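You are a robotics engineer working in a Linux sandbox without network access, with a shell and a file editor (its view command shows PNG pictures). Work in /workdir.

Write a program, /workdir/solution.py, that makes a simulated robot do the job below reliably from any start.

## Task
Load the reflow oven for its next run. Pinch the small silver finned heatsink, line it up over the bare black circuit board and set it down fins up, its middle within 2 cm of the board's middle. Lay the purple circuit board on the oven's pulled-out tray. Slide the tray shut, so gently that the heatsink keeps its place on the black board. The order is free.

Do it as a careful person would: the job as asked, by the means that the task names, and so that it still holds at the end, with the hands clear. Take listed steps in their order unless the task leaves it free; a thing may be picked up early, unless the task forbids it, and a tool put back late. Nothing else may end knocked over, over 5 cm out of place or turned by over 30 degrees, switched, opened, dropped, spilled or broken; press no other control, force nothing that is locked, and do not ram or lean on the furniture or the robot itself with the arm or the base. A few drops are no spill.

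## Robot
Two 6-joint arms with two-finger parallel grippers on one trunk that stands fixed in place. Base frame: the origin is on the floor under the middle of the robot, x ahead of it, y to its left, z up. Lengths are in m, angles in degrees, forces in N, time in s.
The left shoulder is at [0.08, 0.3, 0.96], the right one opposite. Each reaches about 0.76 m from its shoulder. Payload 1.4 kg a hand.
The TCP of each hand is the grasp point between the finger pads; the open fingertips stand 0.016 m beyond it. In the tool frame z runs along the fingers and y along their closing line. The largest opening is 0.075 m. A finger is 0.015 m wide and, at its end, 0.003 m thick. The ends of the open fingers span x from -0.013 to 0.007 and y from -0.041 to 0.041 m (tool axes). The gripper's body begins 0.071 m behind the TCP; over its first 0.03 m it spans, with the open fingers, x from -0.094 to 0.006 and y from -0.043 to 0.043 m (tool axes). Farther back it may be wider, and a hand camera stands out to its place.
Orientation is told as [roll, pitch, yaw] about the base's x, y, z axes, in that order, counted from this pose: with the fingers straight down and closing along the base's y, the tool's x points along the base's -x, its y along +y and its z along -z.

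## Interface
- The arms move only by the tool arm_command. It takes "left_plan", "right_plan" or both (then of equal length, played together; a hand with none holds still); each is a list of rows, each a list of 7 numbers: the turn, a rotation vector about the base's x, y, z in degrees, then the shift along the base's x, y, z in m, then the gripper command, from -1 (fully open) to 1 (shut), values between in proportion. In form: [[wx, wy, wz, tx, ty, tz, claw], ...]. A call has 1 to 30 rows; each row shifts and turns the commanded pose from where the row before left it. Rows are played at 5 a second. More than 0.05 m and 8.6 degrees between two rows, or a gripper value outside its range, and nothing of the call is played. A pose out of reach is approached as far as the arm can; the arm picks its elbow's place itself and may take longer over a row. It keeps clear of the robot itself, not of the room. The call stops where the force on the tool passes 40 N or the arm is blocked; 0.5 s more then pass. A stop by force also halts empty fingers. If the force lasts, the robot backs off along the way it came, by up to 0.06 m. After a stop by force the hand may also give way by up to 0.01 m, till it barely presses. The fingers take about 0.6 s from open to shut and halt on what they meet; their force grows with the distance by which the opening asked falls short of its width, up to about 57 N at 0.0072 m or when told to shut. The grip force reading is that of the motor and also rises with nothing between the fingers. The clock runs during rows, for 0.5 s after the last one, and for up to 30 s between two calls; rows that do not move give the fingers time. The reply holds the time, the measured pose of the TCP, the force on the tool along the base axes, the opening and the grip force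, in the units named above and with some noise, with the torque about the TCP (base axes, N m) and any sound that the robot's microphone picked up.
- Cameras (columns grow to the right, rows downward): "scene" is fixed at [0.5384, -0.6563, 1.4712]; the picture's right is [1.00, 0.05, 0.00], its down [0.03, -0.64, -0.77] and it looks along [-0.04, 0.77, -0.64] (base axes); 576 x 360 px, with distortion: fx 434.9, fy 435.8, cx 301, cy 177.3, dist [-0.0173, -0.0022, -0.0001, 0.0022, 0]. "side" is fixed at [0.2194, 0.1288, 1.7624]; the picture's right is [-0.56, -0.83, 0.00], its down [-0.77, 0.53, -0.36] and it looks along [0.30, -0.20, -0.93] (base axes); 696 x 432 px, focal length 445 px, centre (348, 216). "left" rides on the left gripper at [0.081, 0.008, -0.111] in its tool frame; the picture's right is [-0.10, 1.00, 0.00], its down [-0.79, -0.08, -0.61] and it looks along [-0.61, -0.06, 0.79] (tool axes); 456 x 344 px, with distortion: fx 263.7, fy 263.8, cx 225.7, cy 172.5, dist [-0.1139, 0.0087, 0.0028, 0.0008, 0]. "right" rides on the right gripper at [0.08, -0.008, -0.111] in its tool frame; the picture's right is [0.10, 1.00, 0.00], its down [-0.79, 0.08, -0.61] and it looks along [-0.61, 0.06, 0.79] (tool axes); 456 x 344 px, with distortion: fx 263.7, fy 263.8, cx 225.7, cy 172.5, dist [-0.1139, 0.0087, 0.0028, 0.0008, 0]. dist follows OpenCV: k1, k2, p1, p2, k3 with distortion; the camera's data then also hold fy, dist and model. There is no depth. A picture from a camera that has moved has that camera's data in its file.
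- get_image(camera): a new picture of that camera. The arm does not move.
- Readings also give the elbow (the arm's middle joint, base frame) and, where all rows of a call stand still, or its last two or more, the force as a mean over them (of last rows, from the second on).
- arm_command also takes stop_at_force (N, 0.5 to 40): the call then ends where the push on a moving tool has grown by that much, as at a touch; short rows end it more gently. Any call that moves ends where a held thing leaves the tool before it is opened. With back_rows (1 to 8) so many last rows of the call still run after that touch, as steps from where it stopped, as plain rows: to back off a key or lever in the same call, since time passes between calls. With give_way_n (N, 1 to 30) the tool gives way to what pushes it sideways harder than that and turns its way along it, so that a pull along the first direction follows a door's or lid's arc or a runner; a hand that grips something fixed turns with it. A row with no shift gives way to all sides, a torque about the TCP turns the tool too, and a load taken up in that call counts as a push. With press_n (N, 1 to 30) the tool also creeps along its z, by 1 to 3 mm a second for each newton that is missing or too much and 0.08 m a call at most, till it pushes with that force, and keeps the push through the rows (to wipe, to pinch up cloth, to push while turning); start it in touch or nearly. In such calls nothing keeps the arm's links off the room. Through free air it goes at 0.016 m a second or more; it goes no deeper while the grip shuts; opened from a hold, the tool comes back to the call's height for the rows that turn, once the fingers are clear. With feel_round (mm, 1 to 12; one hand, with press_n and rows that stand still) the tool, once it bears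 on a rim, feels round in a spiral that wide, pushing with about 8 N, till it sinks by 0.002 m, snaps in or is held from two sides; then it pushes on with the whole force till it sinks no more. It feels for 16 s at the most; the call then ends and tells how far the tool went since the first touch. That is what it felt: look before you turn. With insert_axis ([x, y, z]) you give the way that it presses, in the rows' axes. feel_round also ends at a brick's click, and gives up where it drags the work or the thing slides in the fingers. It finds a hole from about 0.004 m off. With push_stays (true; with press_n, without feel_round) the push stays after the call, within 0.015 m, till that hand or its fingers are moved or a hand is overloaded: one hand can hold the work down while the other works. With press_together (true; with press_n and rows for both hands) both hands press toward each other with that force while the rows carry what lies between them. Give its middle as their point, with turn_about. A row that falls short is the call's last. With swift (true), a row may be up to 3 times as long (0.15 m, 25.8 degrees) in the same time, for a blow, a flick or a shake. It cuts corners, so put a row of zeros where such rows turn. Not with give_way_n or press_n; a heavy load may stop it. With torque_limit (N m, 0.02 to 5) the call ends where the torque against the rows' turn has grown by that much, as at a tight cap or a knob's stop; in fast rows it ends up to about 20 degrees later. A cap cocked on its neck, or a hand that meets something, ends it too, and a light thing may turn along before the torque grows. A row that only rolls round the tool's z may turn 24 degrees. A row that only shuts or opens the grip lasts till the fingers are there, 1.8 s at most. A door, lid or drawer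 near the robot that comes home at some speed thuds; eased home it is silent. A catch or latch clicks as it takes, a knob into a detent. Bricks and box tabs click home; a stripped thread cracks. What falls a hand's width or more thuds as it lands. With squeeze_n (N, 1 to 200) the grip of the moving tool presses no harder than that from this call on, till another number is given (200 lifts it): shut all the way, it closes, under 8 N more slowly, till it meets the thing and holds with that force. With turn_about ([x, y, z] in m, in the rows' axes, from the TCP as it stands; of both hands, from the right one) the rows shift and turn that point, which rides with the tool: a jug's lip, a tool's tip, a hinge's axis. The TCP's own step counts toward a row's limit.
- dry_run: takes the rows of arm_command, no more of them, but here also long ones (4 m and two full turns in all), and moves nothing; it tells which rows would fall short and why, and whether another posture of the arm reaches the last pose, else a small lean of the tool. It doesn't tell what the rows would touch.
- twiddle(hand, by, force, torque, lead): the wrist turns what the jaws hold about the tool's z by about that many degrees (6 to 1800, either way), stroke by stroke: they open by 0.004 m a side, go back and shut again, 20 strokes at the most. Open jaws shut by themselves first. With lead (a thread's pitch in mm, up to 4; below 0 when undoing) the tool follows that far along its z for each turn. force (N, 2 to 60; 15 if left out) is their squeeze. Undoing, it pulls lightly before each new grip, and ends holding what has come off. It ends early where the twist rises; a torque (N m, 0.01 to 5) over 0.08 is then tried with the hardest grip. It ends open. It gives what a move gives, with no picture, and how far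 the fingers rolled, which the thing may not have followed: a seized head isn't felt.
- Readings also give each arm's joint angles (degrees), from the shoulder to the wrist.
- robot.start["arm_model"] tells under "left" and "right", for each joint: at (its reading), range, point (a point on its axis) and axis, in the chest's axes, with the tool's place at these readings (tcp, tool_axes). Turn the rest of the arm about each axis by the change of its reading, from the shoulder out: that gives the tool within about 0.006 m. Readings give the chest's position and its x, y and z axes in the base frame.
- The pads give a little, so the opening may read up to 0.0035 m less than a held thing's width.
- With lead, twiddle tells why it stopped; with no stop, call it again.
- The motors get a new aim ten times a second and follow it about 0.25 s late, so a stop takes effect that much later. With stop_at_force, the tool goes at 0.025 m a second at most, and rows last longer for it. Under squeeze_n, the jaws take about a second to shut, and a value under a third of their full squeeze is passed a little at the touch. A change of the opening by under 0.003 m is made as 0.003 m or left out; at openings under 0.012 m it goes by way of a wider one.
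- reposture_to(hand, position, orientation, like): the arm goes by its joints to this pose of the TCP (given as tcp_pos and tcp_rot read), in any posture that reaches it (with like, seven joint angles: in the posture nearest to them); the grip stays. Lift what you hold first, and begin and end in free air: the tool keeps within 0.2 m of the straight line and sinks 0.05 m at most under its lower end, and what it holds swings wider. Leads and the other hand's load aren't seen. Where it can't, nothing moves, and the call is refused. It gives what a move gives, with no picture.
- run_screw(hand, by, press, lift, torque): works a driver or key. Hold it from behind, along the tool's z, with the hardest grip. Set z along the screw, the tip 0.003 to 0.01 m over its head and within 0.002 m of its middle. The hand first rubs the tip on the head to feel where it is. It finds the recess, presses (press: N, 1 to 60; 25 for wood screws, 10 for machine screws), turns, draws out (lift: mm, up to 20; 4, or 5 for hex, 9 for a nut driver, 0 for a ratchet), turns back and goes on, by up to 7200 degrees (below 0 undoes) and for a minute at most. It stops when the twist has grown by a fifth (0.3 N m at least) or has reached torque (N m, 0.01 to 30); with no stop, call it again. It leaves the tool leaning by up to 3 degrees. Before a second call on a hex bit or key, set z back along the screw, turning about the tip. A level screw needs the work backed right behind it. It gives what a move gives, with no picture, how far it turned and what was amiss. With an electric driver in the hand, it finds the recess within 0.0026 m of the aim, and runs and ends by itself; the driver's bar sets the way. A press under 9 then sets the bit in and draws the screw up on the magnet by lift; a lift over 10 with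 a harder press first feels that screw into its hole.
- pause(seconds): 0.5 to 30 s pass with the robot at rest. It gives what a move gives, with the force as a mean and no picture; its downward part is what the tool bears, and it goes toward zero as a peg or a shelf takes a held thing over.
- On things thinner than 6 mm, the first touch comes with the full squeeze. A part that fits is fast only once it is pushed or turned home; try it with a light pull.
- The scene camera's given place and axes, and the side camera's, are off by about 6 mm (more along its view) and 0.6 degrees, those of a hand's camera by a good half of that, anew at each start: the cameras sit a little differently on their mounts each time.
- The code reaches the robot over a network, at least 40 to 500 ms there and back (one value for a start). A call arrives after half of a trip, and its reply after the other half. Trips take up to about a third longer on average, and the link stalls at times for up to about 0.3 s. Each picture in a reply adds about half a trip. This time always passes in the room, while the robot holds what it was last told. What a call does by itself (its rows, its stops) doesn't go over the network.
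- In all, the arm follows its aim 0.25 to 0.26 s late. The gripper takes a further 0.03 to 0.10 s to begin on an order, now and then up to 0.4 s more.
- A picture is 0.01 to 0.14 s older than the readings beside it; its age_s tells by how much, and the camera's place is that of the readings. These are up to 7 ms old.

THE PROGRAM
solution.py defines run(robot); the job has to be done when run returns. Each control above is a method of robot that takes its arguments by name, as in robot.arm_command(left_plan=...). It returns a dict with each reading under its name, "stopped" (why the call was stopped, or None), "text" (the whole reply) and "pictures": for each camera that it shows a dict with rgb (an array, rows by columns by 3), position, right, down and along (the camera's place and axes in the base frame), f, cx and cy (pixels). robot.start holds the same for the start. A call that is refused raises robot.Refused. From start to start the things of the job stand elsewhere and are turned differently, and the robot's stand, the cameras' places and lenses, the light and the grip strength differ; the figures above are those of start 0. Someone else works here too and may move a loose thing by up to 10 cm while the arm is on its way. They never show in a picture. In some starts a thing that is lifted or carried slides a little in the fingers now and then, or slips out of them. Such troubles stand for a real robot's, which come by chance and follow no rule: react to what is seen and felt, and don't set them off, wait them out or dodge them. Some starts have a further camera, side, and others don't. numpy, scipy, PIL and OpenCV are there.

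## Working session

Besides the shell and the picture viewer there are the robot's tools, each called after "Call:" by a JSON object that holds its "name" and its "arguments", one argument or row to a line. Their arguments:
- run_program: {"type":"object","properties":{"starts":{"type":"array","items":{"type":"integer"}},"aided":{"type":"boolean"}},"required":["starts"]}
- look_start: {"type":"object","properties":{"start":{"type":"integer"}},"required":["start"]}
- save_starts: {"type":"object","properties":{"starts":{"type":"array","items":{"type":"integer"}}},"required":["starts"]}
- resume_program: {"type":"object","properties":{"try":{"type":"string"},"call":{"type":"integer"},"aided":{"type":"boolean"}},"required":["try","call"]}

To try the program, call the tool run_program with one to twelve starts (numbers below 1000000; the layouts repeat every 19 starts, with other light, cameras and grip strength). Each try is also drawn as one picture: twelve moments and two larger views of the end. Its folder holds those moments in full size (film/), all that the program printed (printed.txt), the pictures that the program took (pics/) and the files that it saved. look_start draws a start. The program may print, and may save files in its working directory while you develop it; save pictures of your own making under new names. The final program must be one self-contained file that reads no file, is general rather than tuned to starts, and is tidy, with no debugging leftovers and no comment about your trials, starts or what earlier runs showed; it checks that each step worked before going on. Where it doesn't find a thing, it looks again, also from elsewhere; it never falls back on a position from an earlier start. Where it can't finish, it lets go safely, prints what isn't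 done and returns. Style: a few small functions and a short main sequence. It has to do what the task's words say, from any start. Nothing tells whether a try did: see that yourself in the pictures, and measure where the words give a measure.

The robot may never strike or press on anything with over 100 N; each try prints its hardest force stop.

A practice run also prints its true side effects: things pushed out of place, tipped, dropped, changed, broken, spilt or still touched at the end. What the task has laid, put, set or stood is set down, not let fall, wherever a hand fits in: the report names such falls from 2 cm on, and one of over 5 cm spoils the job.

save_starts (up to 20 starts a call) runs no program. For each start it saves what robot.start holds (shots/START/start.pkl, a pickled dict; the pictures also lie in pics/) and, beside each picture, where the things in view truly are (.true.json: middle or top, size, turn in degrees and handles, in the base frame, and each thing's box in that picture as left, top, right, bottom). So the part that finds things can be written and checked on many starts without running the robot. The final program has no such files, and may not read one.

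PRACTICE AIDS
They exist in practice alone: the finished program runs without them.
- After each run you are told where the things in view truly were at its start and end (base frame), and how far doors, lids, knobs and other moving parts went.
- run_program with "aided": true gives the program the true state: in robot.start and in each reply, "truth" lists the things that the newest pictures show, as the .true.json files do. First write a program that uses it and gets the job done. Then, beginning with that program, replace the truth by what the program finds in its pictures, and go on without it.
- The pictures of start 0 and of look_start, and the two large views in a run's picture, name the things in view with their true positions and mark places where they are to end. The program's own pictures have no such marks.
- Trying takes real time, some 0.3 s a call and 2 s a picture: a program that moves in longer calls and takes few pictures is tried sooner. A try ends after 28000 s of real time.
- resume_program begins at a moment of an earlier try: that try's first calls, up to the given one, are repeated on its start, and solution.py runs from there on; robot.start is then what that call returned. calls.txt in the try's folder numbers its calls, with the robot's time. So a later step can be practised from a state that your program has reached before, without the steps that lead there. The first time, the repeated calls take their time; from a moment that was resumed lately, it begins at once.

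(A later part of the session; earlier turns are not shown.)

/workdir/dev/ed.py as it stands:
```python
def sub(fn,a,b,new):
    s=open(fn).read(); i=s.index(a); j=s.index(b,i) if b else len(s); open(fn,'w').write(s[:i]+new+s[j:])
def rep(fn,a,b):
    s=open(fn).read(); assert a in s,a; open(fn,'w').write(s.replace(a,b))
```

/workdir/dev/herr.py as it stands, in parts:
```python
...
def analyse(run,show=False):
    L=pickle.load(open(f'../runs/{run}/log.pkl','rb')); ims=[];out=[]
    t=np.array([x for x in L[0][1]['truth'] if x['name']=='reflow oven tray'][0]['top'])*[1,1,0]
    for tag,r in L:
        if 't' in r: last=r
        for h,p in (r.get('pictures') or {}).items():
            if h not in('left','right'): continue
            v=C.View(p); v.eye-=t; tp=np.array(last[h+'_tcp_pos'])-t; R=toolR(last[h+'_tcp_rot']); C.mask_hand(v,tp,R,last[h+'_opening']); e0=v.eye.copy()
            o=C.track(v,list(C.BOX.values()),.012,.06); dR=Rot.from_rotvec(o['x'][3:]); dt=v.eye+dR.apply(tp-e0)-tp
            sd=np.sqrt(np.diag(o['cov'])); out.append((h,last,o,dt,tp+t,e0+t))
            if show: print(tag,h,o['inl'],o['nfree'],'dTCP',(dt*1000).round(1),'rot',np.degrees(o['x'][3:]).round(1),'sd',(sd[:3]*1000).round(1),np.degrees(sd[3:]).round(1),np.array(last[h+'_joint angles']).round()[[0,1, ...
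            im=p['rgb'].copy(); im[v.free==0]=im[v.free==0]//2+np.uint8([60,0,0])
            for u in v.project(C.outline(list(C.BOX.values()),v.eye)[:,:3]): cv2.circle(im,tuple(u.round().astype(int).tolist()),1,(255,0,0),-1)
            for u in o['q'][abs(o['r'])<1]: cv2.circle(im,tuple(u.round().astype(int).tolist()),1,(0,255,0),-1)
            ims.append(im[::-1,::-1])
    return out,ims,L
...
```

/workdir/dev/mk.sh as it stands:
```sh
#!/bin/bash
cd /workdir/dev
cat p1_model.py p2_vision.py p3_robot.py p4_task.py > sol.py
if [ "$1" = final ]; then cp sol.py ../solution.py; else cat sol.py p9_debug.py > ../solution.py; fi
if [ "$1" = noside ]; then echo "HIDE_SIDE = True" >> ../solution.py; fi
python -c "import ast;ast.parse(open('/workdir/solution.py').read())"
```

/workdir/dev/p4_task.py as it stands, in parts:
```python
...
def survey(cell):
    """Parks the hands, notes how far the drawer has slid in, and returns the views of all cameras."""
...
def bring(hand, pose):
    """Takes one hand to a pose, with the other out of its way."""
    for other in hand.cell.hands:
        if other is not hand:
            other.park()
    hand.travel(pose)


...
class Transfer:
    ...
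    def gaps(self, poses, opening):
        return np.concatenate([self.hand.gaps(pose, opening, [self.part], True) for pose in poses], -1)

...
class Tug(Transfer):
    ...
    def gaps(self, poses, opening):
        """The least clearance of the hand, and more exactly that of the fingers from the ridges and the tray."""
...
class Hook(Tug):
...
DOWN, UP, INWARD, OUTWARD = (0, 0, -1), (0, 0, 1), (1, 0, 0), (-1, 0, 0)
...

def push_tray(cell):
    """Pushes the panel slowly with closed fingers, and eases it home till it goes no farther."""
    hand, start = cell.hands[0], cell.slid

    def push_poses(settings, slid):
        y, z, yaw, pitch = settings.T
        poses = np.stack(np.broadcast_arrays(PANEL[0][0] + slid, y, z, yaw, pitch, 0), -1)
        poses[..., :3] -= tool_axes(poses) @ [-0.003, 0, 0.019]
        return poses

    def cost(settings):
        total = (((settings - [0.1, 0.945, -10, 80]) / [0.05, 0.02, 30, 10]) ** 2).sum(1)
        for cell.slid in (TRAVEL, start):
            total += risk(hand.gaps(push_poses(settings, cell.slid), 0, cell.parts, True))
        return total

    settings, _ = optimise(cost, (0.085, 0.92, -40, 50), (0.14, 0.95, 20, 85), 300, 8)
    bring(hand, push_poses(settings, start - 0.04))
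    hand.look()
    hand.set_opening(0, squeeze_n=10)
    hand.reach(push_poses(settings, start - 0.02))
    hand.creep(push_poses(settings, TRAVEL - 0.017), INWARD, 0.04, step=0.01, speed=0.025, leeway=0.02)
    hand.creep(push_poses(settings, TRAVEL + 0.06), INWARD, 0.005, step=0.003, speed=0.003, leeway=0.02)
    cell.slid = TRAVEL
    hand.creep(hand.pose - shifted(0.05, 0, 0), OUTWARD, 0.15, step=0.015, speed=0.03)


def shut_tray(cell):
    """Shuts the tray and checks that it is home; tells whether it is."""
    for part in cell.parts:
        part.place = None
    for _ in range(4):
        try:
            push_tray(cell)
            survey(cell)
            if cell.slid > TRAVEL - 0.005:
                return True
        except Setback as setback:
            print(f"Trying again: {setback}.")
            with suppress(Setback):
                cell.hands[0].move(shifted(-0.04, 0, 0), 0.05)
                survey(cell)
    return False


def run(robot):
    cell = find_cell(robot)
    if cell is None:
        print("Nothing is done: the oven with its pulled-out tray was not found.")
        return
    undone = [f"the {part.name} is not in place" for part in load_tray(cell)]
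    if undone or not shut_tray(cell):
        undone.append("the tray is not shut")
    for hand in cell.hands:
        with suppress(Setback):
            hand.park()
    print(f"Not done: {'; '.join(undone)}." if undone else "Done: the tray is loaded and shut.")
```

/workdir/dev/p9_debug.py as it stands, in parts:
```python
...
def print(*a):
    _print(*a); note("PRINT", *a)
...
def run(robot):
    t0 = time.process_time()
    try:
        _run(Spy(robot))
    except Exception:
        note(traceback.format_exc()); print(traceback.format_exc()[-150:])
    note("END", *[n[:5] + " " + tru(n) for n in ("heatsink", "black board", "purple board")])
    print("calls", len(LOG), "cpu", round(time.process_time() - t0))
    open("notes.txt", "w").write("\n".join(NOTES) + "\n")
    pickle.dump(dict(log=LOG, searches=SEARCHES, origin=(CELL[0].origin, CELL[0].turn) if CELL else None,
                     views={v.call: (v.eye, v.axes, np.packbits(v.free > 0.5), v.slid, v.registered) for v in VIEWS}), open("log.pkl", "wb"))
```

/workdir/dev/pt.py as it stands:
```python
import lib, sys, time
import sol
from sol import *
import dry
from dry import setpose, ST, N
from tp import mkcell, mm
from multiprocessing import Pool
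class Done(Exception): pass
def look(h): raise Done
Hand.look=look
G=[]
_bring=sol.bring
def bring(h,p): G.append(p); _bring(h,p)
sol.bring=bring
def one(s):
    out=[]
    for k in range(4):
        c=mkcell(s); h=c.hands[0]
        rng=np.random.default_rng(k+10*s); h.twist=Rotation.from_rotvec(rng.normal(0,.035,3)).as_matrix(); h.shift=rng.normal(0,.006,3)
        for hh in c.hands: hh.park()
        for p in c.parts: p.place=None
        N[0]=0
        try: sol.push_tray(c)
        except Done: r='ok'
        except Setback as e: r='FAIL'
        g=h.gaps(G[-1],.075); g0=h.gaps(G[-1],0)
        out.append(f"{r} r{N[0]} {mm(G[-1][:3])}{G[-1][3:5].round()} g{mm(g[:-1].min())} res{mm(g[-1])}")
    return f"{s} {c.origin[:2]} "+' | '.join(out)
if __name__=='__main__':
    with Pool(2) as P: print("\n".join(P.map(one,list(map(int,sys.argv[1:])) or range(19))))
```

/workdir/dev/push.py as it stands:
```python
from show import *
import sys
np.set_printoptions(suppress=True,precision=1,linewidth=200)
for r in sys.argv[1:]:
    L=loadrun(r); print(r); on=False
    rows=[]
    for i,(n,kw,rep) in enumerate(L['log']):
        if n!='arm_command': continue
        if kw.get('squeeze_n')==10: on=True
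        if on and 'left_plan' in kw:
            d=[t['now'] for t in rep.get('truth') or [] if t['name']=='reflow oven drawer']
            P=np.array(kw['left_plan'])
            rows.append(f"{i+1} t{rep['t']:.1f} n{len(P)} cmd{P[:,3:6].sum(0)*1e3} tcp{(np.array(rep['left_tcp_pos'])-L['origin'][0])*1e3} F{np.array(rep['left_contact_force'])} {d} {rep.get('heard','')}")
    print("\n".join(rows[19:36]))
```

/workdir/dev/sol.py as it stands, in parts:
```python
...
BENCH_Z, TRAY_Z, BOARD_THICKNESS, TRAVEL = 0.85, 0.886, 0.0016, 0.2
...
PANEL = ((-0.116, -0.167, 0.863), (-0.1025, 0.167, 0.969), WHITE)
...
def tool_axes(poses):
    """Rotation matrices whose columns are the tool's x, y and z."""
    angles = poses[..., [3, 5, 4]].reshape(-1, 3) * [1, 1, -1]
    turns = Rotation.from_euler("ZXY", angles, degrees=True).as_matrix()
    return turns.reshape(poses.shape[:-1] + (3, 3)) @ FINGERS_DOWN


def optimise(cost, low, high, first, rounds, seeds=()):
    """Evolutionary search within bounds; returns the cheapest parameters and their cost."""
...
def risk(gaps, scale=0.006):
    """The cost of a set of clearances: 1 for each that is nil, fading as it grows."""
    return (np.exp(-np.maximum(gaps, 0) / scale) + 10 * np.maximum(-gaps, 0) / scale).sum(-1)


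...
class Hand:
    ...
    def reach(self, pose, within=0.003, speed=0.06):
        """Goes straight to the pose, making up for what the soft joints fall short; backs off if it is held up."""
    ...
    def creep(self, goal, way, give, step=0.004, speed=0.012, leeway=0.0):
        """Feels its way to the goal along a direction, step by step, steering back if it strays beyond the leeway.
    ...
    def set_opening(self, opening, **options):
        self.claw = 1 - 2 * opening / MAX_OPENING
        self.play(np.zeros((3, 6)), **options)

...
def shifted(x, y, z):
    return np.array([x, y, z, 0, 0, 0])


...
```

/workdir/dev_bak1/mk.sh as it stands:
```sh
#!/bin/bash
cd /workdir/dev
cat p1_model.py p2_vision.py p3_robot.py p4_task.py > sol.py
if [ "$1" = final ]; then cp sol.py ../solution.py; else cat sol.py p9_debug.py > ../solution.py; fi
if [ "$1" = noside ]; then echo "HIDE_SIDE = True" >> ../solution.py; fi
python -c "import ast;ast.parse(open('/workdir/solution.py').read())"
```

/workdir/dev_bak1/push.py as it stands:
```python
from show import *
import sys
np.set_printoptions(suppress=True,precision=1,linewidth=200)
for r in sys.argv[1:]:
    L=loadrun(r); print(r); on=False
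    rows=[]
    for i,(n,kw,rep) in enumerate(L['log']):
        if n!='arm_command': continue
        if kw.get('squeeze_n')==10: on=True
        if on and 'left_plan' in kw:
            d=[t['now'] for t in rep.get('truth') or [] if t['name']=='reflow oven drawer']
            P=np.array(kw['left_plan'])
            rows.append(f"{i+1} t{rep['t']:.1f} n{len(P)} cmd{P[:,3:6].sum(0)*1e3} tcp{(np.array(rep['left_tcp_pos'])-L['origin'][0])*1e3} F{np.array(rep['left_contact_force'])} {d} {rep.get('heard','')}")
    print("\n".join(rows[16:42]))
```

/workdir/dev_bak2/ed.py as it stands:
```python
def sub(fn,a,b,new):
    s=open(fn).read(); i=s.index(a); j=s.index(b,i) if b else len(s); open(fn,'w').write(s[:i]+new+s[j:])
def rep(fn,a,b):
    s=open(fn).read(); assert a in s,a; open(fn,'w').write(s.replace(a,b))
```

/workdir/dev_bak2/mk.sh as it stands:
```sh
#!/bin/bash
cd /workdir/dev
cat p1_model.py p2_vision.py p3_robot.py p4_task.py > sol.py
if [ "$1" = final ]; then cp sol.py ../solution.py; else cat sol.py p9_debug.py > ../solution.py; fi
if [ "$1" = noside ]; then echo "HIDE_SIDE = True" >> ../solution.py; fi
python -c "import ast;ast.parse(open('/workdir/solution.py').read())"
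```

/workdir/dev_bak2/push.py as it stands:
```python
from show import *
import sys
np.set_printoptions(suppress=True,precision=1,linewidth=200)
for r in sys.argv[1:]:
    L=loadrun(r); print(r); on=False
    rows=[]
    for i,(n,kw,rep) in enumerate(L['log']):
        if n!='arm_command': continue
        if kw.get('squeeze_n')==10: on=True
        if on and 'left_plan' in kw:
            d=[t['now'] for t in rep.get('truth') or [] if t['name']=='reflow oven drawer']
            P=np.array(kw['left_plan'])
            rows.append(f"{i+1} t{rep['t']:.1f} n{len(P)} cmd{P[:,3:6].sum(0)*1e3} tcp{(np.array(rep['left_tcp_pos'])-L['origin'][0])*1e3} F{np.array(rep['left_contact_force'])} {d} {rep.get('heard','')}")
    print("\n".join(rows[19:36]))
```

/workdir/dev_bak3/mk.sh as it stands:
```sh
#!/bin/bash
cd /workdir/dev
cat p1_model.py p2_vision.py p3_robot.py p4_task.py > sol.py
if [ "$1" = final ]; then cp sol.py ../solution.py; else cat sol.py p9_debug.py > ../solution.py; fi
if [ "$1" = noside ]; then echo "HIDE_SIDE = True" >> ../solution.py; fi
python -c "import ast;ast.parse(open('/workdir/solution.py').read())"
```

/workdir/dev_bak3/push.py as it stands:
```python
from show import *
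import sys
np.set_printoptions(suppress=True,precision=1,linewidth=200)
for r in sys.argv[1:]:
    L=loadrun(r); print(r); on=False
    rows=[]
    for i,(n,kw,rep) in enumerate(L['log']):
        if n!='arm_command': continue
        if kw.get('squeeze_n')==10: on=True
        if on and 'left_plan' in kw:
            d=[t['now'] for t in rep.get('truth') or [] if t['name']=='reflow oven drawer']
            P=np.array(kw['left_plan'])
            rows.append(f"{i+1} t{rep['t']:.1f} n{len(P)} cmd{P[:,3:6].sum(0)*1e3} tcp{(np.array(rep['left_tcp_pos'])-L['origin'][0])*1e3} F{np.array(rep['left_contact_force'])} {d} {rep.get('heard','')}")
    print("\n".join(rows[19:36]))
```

```bash
cd /workdir/dev && python push.py 028_start201 028_start202 028_start203 028_start208 2>&1 | cut -c1-150
```

```text
028_start201
191 t315.5 n4 cmd[10.  -0.2  0. ] tcp[ 13.9 108.5 949.7] F[-12.3   4.8   2.8] [0.0551] 
192 t317.1 n4 cmd[10.  -0.2  0. ] tcp[ 24.5 108.6 949.7] F[-14.6   5.6   2.2] [0.0447] 
193 t318.8 n4 cmd[10.  -0.2  0. ] tcp[ 34.4 108.7 950. ] F[-12.    4.8   1.8] [0.0348] 
194 t320.5 n4 cmd[10.  -0.2  0. ] tcp[ 45.  108.5 949.9] F[-13.8   5.3   1.8] [0.024] 
195 t322.0 n3 cmd[ 8.4 -0.1  0. ] tcp[ 53.8 108.5 950.2] F[-14.2   4.8   3.1] [0.0152] 
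196 t324.3 n7 cmd[ 3. -0.  0.] tcp[ 56.4 108.3 950.7] F[-6.9  1.4  1.6] [0.0124] 
197 t326.6 n7 cmd[ 3. -0.  0.] tcp[ 58.8 108.4 950.3] F[-12.5   4.8   2.2] [0.0099] 
198 t328.8 n7 cmd[ 3. -0.  0.] tcp[ 61.9 108.4 950.2] F[-12.6   4.8   2.4] [0.007] 
199 t331.1 n7 cmd[ 3. -0.  0.] tcp[ 65.1 108.4 950.3] F[-12.6   5.6   1.7] [0.0039] 
200 t333.4 n7 cmd[ 3. -0.  0.] tcp[ 68.1 108.5 950.3] F[-12.9   4.9   2.1] [0.0008] thud
201 t335.7 n7 cmd[ 3. -0.  0.] tcp[ 69.1 108.5 950.3] F[-18.4   6.4   2.4] [-0.0] 
202 t338.0 n7 cmd[ 3. -0.  0.] tcp[ 69.3 108.6 950.3] F[-20.5   7.4   3.4] [-0.0] 
203 t340.3 n7 cmd[ 3. -0.  0.] tcp[ 69.5 108.6 950.4] F[-23.5   8.1   4.8] [-0.0] 
204 t342.0 n4 cmd[-15.    0.2   0. ] tcp[ 66.7 102.7 944.7] F[ 4.7 -2.9  0.2] [0.0] 
205 t343.7 n4 cmd[-15.    1.4   1.1] tcp[ 53.6 106.1 936.9] F[ 8.3 -3.7 -1. ] [0.0] 
206 t345.3 n4 cmd[-15.    1.6   6.8] tcp[ 39.5 106.9 945.2] F[ 5.6 -2.  -0.7] [0.0] 
207 t347.0 n4 cmd[-15.    1.3   2.6] tcp[ 24.2 109.  947.2] F[ 6.1 -2.6 -1. ] [0.0] 
028_start202
217 t328.5 n4 cmd[10.   0.1  0. ] tcp[  5.   97.2 958.5] F[-11.2   1.5   1.4] [0.0587] 
218 t330.0 n4 cmd[10.   0.1  0. ] tcp[ 15.   97.9 958.5] F[-10.4   1.5   2.3] [0.0487] 
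219 t331.5 n4 cmd[10.   0.1  0. ] tcp[ 24.8  97.6 958.8] F[-10.5   1.    1.9] [0.039] 
220 t333.1 n4 cmd[10.   0.1  0. ] tcp[ 34.8  97.7 958.7] F[-11.3   1.3   2.6] [0.0288] 
221 t334.4 n3 cmd[9.  0.1 0. ] tcp[ 44.4  97.8 958.5] F[-12.2   1.7   1.4] [0.0195] 
222 t336.5 n7 cmd[3. 0. 0.] tcp[ 47.3  98.2 958.7] F[-9.7  0.7  2.7] [0.0166] 
223 t338.6 n7 cmd[3. 0. 0.] tcp[ 50.2  97.9 958.7] F[-13.    2.5   1.2] [0.0135] 
224 t340.7 n7 cmd[3. 0. 0.] tcp[ 53.4  98.2 958.8] F[-12.2   1.9   2.2] [0.0105] 
225 t342.9 n7 cmd[3. 0. 0.] tcp[ 55.3  98.1 958.9] F[-11.4   1.4   1.6] [0.0085] 
226 t344.9 n7 cmd[3. 0. 0.] tcp[ 58.8  98.  959.1] F[-10.9   2.    1.4] [0.0049] 
227 t347.1 n7 cmd[3. 0. 0.] tcp[ 61.8  98.  958.8] F[-9.5  1.2  2.3] [0.0019] 
228 t349.2 n7 cmd[3. 0. 0.] tcp[ 63.7  98.3 958.8] F[-10.8   2.    2.1] [0.0001] thud
229 t351.3 n7 cmd[3. 0. 0.] tcp[ 64.5  98.2 958.5] F[-17.6   2.5   3.2] [-0.0] 
230 t353.5 n7 cmd[3. 0. 0.] tcp[ 64.8  98.3 958.3] F[-22.9   3.2   5.6] [-0.0] 
231 t355.6 n7 cmd[3. 0. 0.] tcp[ 64.5  94.  934.3] F[-12.6   1.1   0. ] [-0.0] 
232 t357.1 n4 cmd[-15.   -0.1   0. ] tcp[ 63.8  93.2 943.3] F[ 5.  -2.  -1.3] [-0.0] 
233 t358.6 n4 cmd[-15.    0.   -1.8] tcp[ 51.3  94.6 949.8] F[ 4.8 -0.7 -1.4] [0.0] 
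028_start203
213 t291.1 n4 cmd[10.  -0.1  0. ] tcp[ 12.2  96.3 952.9] F[-15.    2.7   2.2] [0.0516] 
214 t292.5 n4 cmd[10.  -0.1  0. ] tcp[ 22.6  96.3 953. ] F[-13.3   3.    3.3] [0.0411] 
215 t294.0 n4 cmd[10.  -0.1  0. ] tcp[ 32.9  96.4 952.7] F[-14.1   2.7   1.9] [0.0306] 
216 t295.4 n4 cmd[10.  -0.1  0. ] tcp[ 41.9  96.4 953. ] F[-15.    2.    2.2] [0.0217] 
217 t296.6 n3 cmd[ 5. -0.  0.] tcp[ 47.8  96.4 953.2] F[-14.2   2.2   2.2] [0.0159] 
218 t298.7 n7 cmd[ 3. -0.  0.] tcp[ 50.4  96.3 953. ] F[-15.6   3.4   2.5] [0.0131] 
219 t300.7 n7 cmd[ 3. -0.  0.] tcp[ 53.6  96.2 953.2] F[-14.1   2.    2.9] [0.01] 
220 t302.7 n7 cmd[ 3. -0.  0.] tcp[ 57.6  96.3 953.3] F[-15.5   2.6   2.7] [0.0061] 
221 t304.8 n7 cmd[ 3. -0.  0.] tcp[ 59.9  96.1 953.3] F[-15.1   2.    2.2] [0.0035] 
222 t306.9 n7 cmd[ 3. -0.  0.] tcp[ 63.   96.  953.1] F[-14.2   2.7   2.3] [0.0006] 
223 t308.9 n7 cmd[ 3. -0.  0.] tcp[ 63.9  96.1 953.2] F[-19.7   3.9   3.5] [-0.0] 
224 t310.9 n7 cmd[ 3. -0.  0.] tcp[ 64.1  96.2 953.2] F[-22.5   3.3   5. ] [-0.0] 
225 t313.0 n7 cmd[ 3. -0.  0.] tcp[ 64.3  96.2 953.2] F[-26.1   4.2   5. ] [-0.0] 
226 t314.4 n4 cmd[-15.    0.1   0. ] tcp[ 63.3  96.1 953.4] F[ 0.  -2.1  2.2] [-0.0] 
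227 t315.9 n4 cmd[-15.    0.2  -0. ] tcp[ 50.7  98.3 942.6] F[ 4.5 -1.5 -0.7] [0.0] 
228 t317.3 n4 cmd[-15.   -0.8   5.3] tcp[ 37.2  99.4 948.3] F[ 5.2 -1.1 -1.6] [0.0] 
229 t318.7 n4 cmd[-15.   -1.3   2.4] tcp[ 21.3  97.8 951.3] F[ 5.3 -0.9 -1.1] [0.0] 
028_start208
194 t255.4 n4 cmd[10.  -0.1  0. ] tcp[ -5.3 103.3 961. ] F[-10.5   1.8   2.9] [0.0641] 
195 t256.8 n4 cmd[10.  -0.1  0. ] tcp[  4.6 103.1 961.1] F[-11.4   2.4   1.9] [0.0541] 
196 t258.2 n4 cmd[10.  -0.1  0. ] tcp[ 15.3 103.  961.2] F[-11.9   2.8   2.1] [0.0434] 
197 t259.5 n4 cmd[10.  -0.1  0. ] tcp[ 25.9 103.1 961.2] F[-12.    2.3   2. ] [0.0331] 
198 t260.7 n3 cmd[ 9.4 -0.1  0. ] tcp[ 34.5 103.1 961.4] F[-11.5   3.    2.8] [0.0242] 
199 t262.7 n7 cmd[ 3. -0.  0.] tcp[ 37.6 103.1 961.3] F[-11.9   3.    1.9] [0.0213] 
200 t264.6 n7 cmd[ 3. -0.  0.] tcp[ 41.  103.  961.4] F[-10.7   2.5   2.6] [0.0178] 
201 t266.6 n7 cmd[ 3. -0.  0.] tcp[ 43.7 103.1 961.4] F[-12.3   3.3   2.6] [0.015] 
202 t268.6 n7 cmd[ 3. -0.  0.] tcp[ 47.1 102.9 961.6] F[-12.2   3.    2. ] [0.0119] 
203 t270.5 n7 cmd[ 3. -0.  0.] tcp[ 48.5 103.  961.5] F[-12.2   2.8   2.6] [0.0103] 
204 t272.5 n7 cmd[ 3. -0.  0.] tcp[ 52.5 102.8 961.6] F[-11.5   3.8   2.6] [0.0062] 
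205 t274.5 n7 cmd[ 3. -0.  0.] tcp[ 55.1 103.1 961.4] F[-11.7   2.7   3.1] [0.0038] 
206 t276.4 n7 cmd[ 3. -0.  0.] tcp[ 58.8 103.  961.6] F[-13.3   3.    2.4] [-0.0] thud
207 t278.4 n7 cmd[ 3. -0.  0.] tcp[ 59.1 103.  961.3] F[-16.5   4.9   3. ] [-0.0] 
208 t280.4 n7 cmd[ 3. -0.  0.] tcp[ 59.7 103.1 961.1] F[-21.    4.5   3.6] [-0.0] 
209 t281.7 n4 cmd[-15.    0.1   0. ] tcp[ 55.8 101.9 957.2] F[ 2.7 -1.9 -0.8] [0.0] 
210 t283.1 n4 cmd[-15.    0.4   0.8] tcp[ 43.6 103.6 953.2] F[ 5.2 -0.5 -1. ] [0.0] 
```

```bash
cd /workdir/dev && python - <<'E'
from ed import *
sub('p4_task.py','def push_tray(cell):','def run(robot):','''def push_poses(settings, slid):
    """Poses with the fingertips on the panel of a drawer that has slid so far, for settings of y, z, yaw and pitch."""
    y, z, yaw, pitch = settings.T
    poses = np.stack(np.broadcast_arrays(PANEL[0][0] + slid, y, z, yaw, pitch, 0), -1)
    poses[..., :3] -= tool_axes(poses) @ [-0.003, 0, 0.019]
    return poses


def plan_push(cell, hand):
    """The settings with which the hand best pushes the panel beside its handle, and their cost."""
    start, mirror = cell.slid, np.array([hand.side, 1, hand.side, 1])

    def cost(settings):
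        total = (((settings - [0.1, 0.945, -10, 80]) / [0.05, 0.02, 30, 10]) ** 2).sum(1)
        for cell.slid in (TRAVEL, start - 0.04):
            total += risk(hand.gaps(push_poses(mirror * settings, cell.slid), 0, landing=True))
        cell.slid = start
        return total

    settings, least = optimise(cost, (0.085, 0.92, -40, 50), (0.14, 0.95, 20, 85), 300, 8)
    return mirror * settings, least


def push_tray(cell, hand, settings):
    """Pushes the panel slowly with closed fingers, and eases it home till it goes no farther."""
    bring(hand, push_poses(settings, cell.slid - 0.04))
    hand.look()
    hand.set_opening(0, squeeze_n=10)
    try:
        hand.reach(push_poses(settings, cell.slid - 0.02))
        hand.creep(push_poses(settings, TRAVEL - 0.017), INWARD, 0.04, step=0.01, speed=0.025, leeway=0.02)
        hand.creep(push_poses(settings, TRAVEL + 0.06), INWARD, 0.005, step=0.003, speed=0.003, leeway=0.02)
    finally:
        cell.slid = np.clip(hand.tcp[0] - push_poses(settings, 0)[0], cell.slid, TRAVEL)
        hand.creep(hand.pose - shifted(0.04, 0, 0), OUTWARD, 0.15, step=0.015, speed=0.03)


def shut_tray(cell):
    """Shuts the tray and checks that it is home; tells whether it is."""
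    for _ in range(4):
        try:
            settings, _, hand = min([(*plan_push(cell, hand), hand) for hand in cell.hands], key=lambda way: way[1])
            push_tray(cell, hand, settings)
        except Setback as setback:
            print(f"Trying again: {setback}.")
        with suppress(Setback):
            survey(cell)
            if cell.slid > TRAVEL - 0.005:
                return True
    return False


''')
E
grep -n "search ?" ../runs/028_*/notes.txt | awk -F'search' '{print $1 $2}' | sed 's/..\/runs\///; s/notes.txt//' | cut -c1-100
```

```text
028_start200/:8:[14]    ? 4 views [-2  2  0][0] q0.90 next0.33 
028_start200/:40:[80]    ? 4 views [-2  1  0][0] q0.90 next0.35 
028_start200/:74:[147]    ? 4 views [-2 -2  0][0] q0.91 next0.36 
028_start200/:93:[204]    ? 4 views [199   1   0][0] q0.76 next0.15 
028_start201/:8:[11]    ? 4 views [-1  0  0][0] q0.84 next0.29 
028_start201/:39:[77]    ? 4 views [-1  1  0][0] q0.84 next0.30 
028_start201/:74:[156]    ? 4 views [-1  1  0][0] q0.84 next0.32 
028_start201/:95:[215]    ? 4 views [200  -1   0][0] q0.56 next0.08 
028_start202/:8:[13]    ? 4 views [ 0 -3  0][0] q0.88 next0.31 
028_start202/:39:[83]    ? 4 views [ 0 -3  0][0] q0.86 next0.34 
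028_start202/:61:[103]    ? 4 views [ 0 -3  0][0] q0.87 next0.34 
028_start202/:104:[189]    ? 4 views [ 0 -3  0][0] q0.86 next0.33 
028_start202/:124:[246]    ? 4 views [200  -2   0][0] q0.57 next0.20 
028_start203/:8:[15]    ? 4 views [0 4 0][0] q0.80 next0.33 
028_start203/:40:[85]    ? 4 views [3 8 0][0] q0.79 next0.33 
028_start203/:83:[185]    ? 4 views [3 4 0][0] q0.77 next0.32 
028_start203/:102:[237]    ? 4 views [199  -1   0][0] q0.53 next0.19 
028_start204/:8:[11]    ? 4 views [0 2 0][0] q0.89 next0.25 
028_start204/:45:[107]    ? 4 views [0 0 0][0] q0.89 next0.25 
028_start204/:84:[180]    ? 4 views [0 1 0][0] q0.89 next0.25 
028_start204/:104:[243]    ? 4 views [200   2   0][0] q0.67 next0.16 
028_start205/:8:[13]    ? 4 views [1 2 0][0] q0.84 next0.29 
028_start205/:39:[89]    ? 4 views [ 1 -4  0][0] q0.84 next0.28 
028_start205/:95:[197]    ? 4 views [ 1 -3  0][0] q0.85 next0.25 
028_start205/:114:[251]    ? 4 views [200   1   0][0] q0.61 next0.14 
028_start206/:8:[13]    ? 4 views [-1 -3  0][0] q0.90 next0.37 
028_start206/:30:[50]    ? 4 views [-2  0  0][0] q0.92 next0.39 
028_start206/:61:[116]    ? 4 views [-2 -1  0][0] q0.93 next0.39 
028_start206/:104:[209]    ? 4 views [-2  0  0][0] q0.92 next0.39 
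028_start206/:118:[226]    ? 4 views [-2  0  0][0] q0.92 next0.38 
028_start206/:123:[234]    ? 4 views [-2  0  0][0] q0.93 next0.39 
028_start206/:128:[241]    ? 4 views [-2 -1  0][0] q0.93 next0.39 
028_start206/:133:[248]    ? 4 views [-2  0  0][0] q0.93 next0.39 
028_start207/:8:[13]    ? 4 views [0 3 0][0] q0.91 next0.33 
028_start207/:30:[35]    ? 4 views [0 2 0][1] q0.90 next0.35 
028_start207/:61:[103]    ? 4 views [0 1 0][0] q0.91 next0.37 
028_start207/:104:[179]    ? 4 views [0 2 0][0] q0.90 next0.36 
028_start207/:118:[193]    ? 4 views [0 3 0][0] q0.90 next0.36 
028_start207/:128:[244]    ? 4 views [201   0   0][0] q0.65 next0.17 
028_start208/:8:[13]    ? 4 views [-1  2  0][0] q0.83 next0.32 
028_start208/:40:[97]    ? 4 views [0 2 0][0] q0.84 next0.32 
028_start208/:74:[166]    ? 4 views [0 2 0][0] q0.86 next0.31 
028_start208/:94:[220]    ? 4 views [199   2   0][0] q0.61 next0.16 
028_start209/:8:[11]    ? 4 views [1 3 0][0] q0.87 next0.25 
028_start209/:45:[85]    ? 4 views [1 4 0][0] q0.88 next0.24 
028_start209/:77:[155]    ? 4 views [1 3 0][0] q0.88 next0.25 
028_start209/:111:[236]    ? 4 views [1 4 0][0] q0.88 next0.25 
028_start209/:132:[293]    ? 4 views [200   2   0][0] q0.61 next0.14 
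```

```bash
cd /workdir/dev && python - <<'E'
from ed import *
rep('p4_task.py',"cell.slid), 0, landing=True))","cell.slid), 0, cell.parts, True))")
rep('p4_task.py','''    hand.look()
    hand.set_opening(0, squeeze_n=10)
    try:''','''    hand.look()
    hand.set_opening(0, squeeze_n=10)
    for part in cell.parts:     # they ride in with the tray
        part.place = None
    try:''')
rep('p4_task.py','''    finally:
        cell.slid = np.clip(hand.tcp[0] - push_poses(settings, 0)[0], cell.slid, TRAVEL)
''','''        cell.slid = TRAVEL
    finally:
''')
rep('pt.py',"try: sol.push_tray(c)","S,_,h=min([(*plan_push(c,h),h) for h in c.hands],key=lambda w:w[1])\n        try: sol.push_tray(c,h,S)")
rep('pt.py',"h.twist=Rotation.from_rotvec(rng.normal(0,.035,3)).as_matrix(); h.shift=rng.normal(0,.006,3)","\n        for h in c.hands: h.twist=Rotation.from_rotvec(rng.normal(0,.045,3)).as_matrix(); h.shift=rng.normal(0,.006,3)")
E
./mk.sh; python pt.py
```

```text
0 [ 0.64 -0.05] ok r0 [-175  101  951][-5. 78.] g35 res21 | ok r0 [-175  102  951][-5. 78.] g35 res22 | ok r0 [-175  103  951][-6. 78.] g36 res25 | ok r0 [-175  103  951][-5. 78.] g35 res24
1 [0.54 0.15] ok r0 [-175 -104  951][ 8. 79.] g36 res15 | ok r0 [-175 -103  951][ 7. 78.] g36 res16 | ok r0 [-175 -103  951][ 7. 78.] g36 res17 | ok r0 [-175 -103  951][ 7. 79.] g36 res16
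2 [0.59 0.  ] ok r0 [-175   96  951][-3. 78.] g35 res9 | ok r0 [-175   96  951][-2. 78.] g35 res10 | ok r0 [-175  100  951][-4. 78.] g35 res17 | ok r0 [-175   99  951][-4. 78.] g35 res13
3 [0.59 0.  ] ok r0 [-175   96  951][-2. 78.] g35 res10 | ok r0 [-175   98  951][-3. 78.] g35 res12 | ok r0 [-175   96  951][-2. 78.] g35 res11 | ok r0 [-175  -99  951][ 4. 78.] g35 res12
4 [0.49 0.1 ] ok r0 [-175 -102  952][ 6. 74.] g15 res15 | ok r0 [-175 -102  952][ 6. 75.] g14 res18 | ok r0 [-175 -103  952][ 7. 75.] g14 res16 | ok r0 [-175 -103  952][ 7. 75.] g14 res15
5 [ 0.59 -0.05] ok r0 [-175  101  951][-5. 78.] g35 res19 | ok r0 [-175  100  951][-4. 78.] g35 res18 | ok r0 [-175   99  951][-4. 78.] g35 res17 | ok r0 [-175  100  951][-4. 78.] g35 res17
6 [0.59 0.  ] ok r0 [-175   97  951][-3. 78.] g35 res11 | ok r0 [-175   96  951][-4. 78.] g35 res11 | ok r0 [-175   98  951][-4. 78.] g35 res14 | ok r0 [-175   95  951][-2. 78.] g35 res11
7 [0.59 0.05] ok r0 [-175 -100  951][ 4. 78.] g35 res18 | ok r0 [-175 -102  951][ 4. 79.] g35 res18 | ok r0 [-175 -100  951][ 4. 78.] g35 res17 | ok r0 [-175 -101  951][ 4. 79.] g35 res18
8 [ 0.54 -0.05] ok r0 [-175   97  951][-3. 78.] g35 res13 | ok r0 [-175   97  951][-3. 78.] g35 res14 | ok r0 [-175   95  951][-2. 78.] g35 res11 | ok r0 [-175   97  951][-3. 78.] g35 res13
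9 [ 0.59 -0.05] ok r0 [-175   99  951][-4. 78.] g35 res16 | ok r0 [-175  100  951][-4. 78.] g35 res18 | ok r0 [-175  101  951][-5. 78.] g35 res21 | ok r0 [-175  100  951][-4. 78.] g35 res17
10 [0.59 0.  ] ok r0 [-175   96  951][-2. 78.] g35 res10 | ok r0 [-175   98  951][-4. 78.] g35 res13 | ok r0 [-175   94  951][-2. 78.] g35 res8 | ok r0 [-175   98  951][-4. 78.] g35 res14
11 [ 0.64 -0.05] ok r0 [-175  102  951][-5. 78.] g35 res20 | ok r0 [-175  102  951][-5. 78.] g35 res23 | ok r0 [-175  101  951][-5. 78.] g35 res21 | ok r0 [-175  106  951][-5. 78.] g35 res22
12 [0.59 0.1 ] ok r0 [-175 -100  951][ 5. 79.] g35 res21 | ok r0 [-175 -104  951][ 7. 79.] g36 res18 | ok r0 [-175 -100  951][ 5. 78.] g35 res23 | ok r0 [-175 -103  951][ 5. 78.] g35 res23
13 [0.64 0.05] ok r0 [-175 -102  951][ 5. 79.] g35 res22 | ok r0 [-175 -101  951][ 5. 78.] g35 res21 | ok r0 [-175   99  951][-4. 78.] g35 res14 | ok r0 [-175   99  951][-4. 78.] g35 res15
14 [0.64 0.  ] ok r0 [-175   99  951][-4. 78.] g35 res13 | ok r0 [-175  101  951][-5. 78.] g35 res15 | ok r0 [-175  101  951][-5. 78.] g35 res20 | ok r0 [-175   99  951][-4. 78.] g35 res14
15 [0.59 0.05] ok r0 [-175  -99  951][ 4. 79.] g35 res18 | ok r0 [-175 -101  951][ 4. 79.] g35 res18 | ok r0 [-175 -101  951][ 4. 78.] g35 res20 | ok r0 [-175  -99  951][ 3. 78.] g35 res15
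16 [0.54 0.15] ok r0 [-175 -103  951][ 8. 78.] g36 res14 | ok r0 [-175 -104  951][ 9. 78.] g36 res14 | ok r0 [-175 -104  951][ 8. 78.] g36 res14 | ok r0 [-175 -103  951][ 8. 79.] g36 res15
17 [0.54 0.15] ok r0 [-175 -104  951][ 7. 78.] g36 res16 | ok r0 [-175 -102  951][ 6. 78.] g36 res16 | ok r0 [-175 -105  951][ 8. 79.] g36 res14 | ok r0 [-175 -103  951][ 7. 79.] g36 res16
18 [0.59 0.  ] ok r0 [-175   97  951][-3. 78.] g35 res12 | ok r0 [-175   99  951][-4. 78.] g35 res15 | ok r0 [-175  -97  951][ 3. 78.] g35 res11 | ok r0 [-175   98  951][-2. 78.] g35 res10
```

```bash
cd /workdir/runs; sed -n 9,50p 028_start206/notes.txt | grep -v "^\[[0-9]*\]   \(search\)" | cut -c1-170; echo;  sed -n 12,50p 028_start209/notes.txt | grep -v "^\[[0-9]*\]   \(reg\)" | cut -c1-170; cd ../dev; ./mk.sh noside
```

```text
[13] plan left purple board free head 270 [ 14.608   0.      2.84    0.613   0.011   0.084 -84.084   4.677   4.033   0.001] cost 3.14 gaps 9 8
[16] travel left [-69 233 932][35 14  0] off [1 4 4][1 1 0] least 51
[17]   reg True 103 / 158 chi3 [-1  1 -7] [0.2 0.1 0.6] sd [1.1 0.4 0.8]
[17]   measure purpl True q0.98 dep55 d21 moved [-5  1  6] [0.1 0.9] [-46 210 850][136] true [-48 212 857][135]
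[18] opening left 32 -> 32
[23] travel left [-36 165 909][60  3  0] off [1 1 1][0 0 0] least 8
[24]   reg True 147 / 235 chi4 [-5  3  5] [-0.3 -0.7 -0.3] sd [0.3 0.6 1.2]
[24]   measure purpl True q0.95 dep54 d21 moved [ 1  1 -4] [-0.8  0.1] [-47 211 850][135] true [-48 212 857][135]
[31] creep left (0, 0, -1) off [-12 -14  27][-1 -3  0] wound 19
[32] lower left [-20 183 869][60  3  0] off [ 6  4 15][0 1 0]
[32] PRINT Looking again: the fingers did not get down beside the purple board.
[33] opening left 52 -> 52
[38] creep left (0, 0, 1) off [0 1 2][0 0 0] wound 0
[39] opening left 75 -> 75
[46] travel left [-252  182 1050][ 0 20  0] off [-1  0 -3][0 0 0] least 30
[47]   reg True 247 / 395 chi1 [-1 -5  0] [ 0.3 -0.9  0.5] sd [0.6 1.  1.1]
[48]   reg True 164 / 271 chi0 [0 0 0] [-0. -0.  0.] sd [0.5 1.6 1.1]
[50] plan left purple board free head 180 [ -9.832   0.007  44.061   0.782   0.028   0.069 -59.686  -2.629   0.427   0.143] cost 2.81 gaps 7 14
[53] travel left [-65 257 940][-43  34   0] off [0 1 3][0 0 0] least 41
[54]   reg True 158 / 258 chi3 [-5  2  2] [-0.5  1.5 -0.1] sd [0.7 0.5 1.2]
[54]   measure purpl True q0.83 dep38 d23 moved [ 0  0 -1] [ 0.7 -1.4] [-47 212 850][136] true [-48 212 857][135]
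[55] opening left 32 -> 32
[59] travel left [-91 225 910][-54  44   0] off [ 1 -1  0][0 0 0] least 14
[60]   reg True 141 / 227 chi1 [ 0 -2 -1] [-0.3  0.7 -0.3] sd [0.5 0.6 0.7]
[60]   measure purpl True q0.82 dep25 d19 moved [0 1 0] [-0.5 -0.2] [-47 211 850][136] true [-48 212 857][135]
[67] creep left (0, 0, -1) off [1 1 0][0 0 0] wound 0
[70] creep left (0, 0, -1) off [ 2 -1 -1][0 0 0] wound 0
[70] lower left [-69 202 870][-54  44   0] off [ 2 -1 -2][0 0 0]
[71] opening left 0 -> 10
[75] creep left (0, 0, 1) off [-3 -1  3][ 0 -1 -1] wound 0
[80] lift [-65 216 914][-54  44  -1] [-42 226 850][136] true [-45 223 901][126]
[88] travel left [  1  73 946][-62  43   0] off [-3 -1 -2][ 0  0 -1] least 17
[89]   reg True 91 / 160 chi2 [3 1 4] [ 1.  -1.1  0.4] sd [1.3 1.1 0.8]

[11]   search black 4 views [ 43 -46 886][153] q0.65 next0.24 true [ 43 -46 887][153]
[11] plan left purple board free head 90 [  1.013   0.003  46.626   0.064  -0.01    0.069 -44.492   3.048  -0.608   0.583] cost 1.98 gaps 12 11
[14] travel left [-173  229  938][-70  33   0] off [ 3 -1  2][0 1 0] least 52
[15]   measure purpl True q0.92 dep39 d21 moved [ 1  0 -2] [ 0.2 -0.1] [-160  195  850][-171] true [-161  195  857][-171]
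[16] opening left 32 -> 32
[19] travel left [-125  216  909][-80  47   0] off [2 3 0][0 0 0] least 28
[20]   measure purpl True q0.85 dep31 d15 moved [ 0 -2 -2] [ 0.4 -1.2] [-121  231  850][-165] true [-120  233  857][-165]
[21] opening left 75 -> 75
[21] plan left purple board free head 90 [  6.384   0.002  42.436   0.558  -0.008   0.073 -40.158   7.807  -1.296   0.764] cost 2.58 gaps 13 9
[24] travel left [-141  256  933][-62  34   0] off [-1  0  3][0 0 1] least 42
[25]   measure purpl True q0.88 dep39 d21 moved [ 0 -1 -2] [0.  0.2] [-121  232  850][-165] true [-120  233  857][-165]
[26] opening left 32 -> 32
[29] travel left [-94 275 910][-69  42   0] off [2 0 2][0 0 0] least 30
[30]   measure purpl True q0.81 dep27 d19 moved [ 0  1 -2] [-1.2 -0.8] [-121  231  850][-164] true [-120  233  857][-165]
[37] creep left (0, 0, -1) off [ 0  1 -2][0 0 0] wound 0
[38] creep left (0, 0, -1) off [0 0 0][0 0 0] wound 0
[38] lower left [-89 253 870][-67  42   0] off [ 0  0 -1][0 0 0]
[39] opening left 0 -> 7
[42] creep left (0, 0, 1) off [-3  0 -1][ 0 -1 -1] wound 0
[45] lift [-91 253 913][-67  42  -1] [-121  231  850][-164] true [-122  227  895][-158]
[69] STOPPED stopped in row 1 (left hand): the held thing left the tool; the commanded pose is now the measured one
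[69] PRINT Looking again: the left arm was stopped: stopped in row 1 (left hand): the held thing left the tool; the commanded pose is now the measured one.
[69] PRINT While putting it back: the purple board slipped out of the fingers.
[70] opening left 20 -> 20
[77] creep left (0, 0, 1) off [0 0 5][0 0 0] wound 0
[78] opening left 75 -> 75
[81] travel left [-365  380 1050][ 0 20  0] off [-2  0 -3][ 0 -1  0] least 10
[85]   search ? 4 views [1 4 0][0] q0.88 next0.24 
[85]   search purpl 4 views [-64 197 850][-133] q0.77 next0.23 true [-64 197 857][-133]
[85]   search heats 4 views [ 39 -37 888][57] q0.32 next0.22 true [ -23 -198  861][110]
[85]   search heats 4 views [ -23 -199  850][108] q0.86 next0.49 true [ -23 -198  861][110]
[85]   search black 4 views [ 43 -46 886][154] q0.65 next0.24 true [ 43 -46 887][153]
[85] plan left purple board free head 90 [  3.321   0.001  43.535   0.29   -0.016   0.072 -42.848   3.479  -0.323   0.572] cost 1.77 gaps 12 12
```

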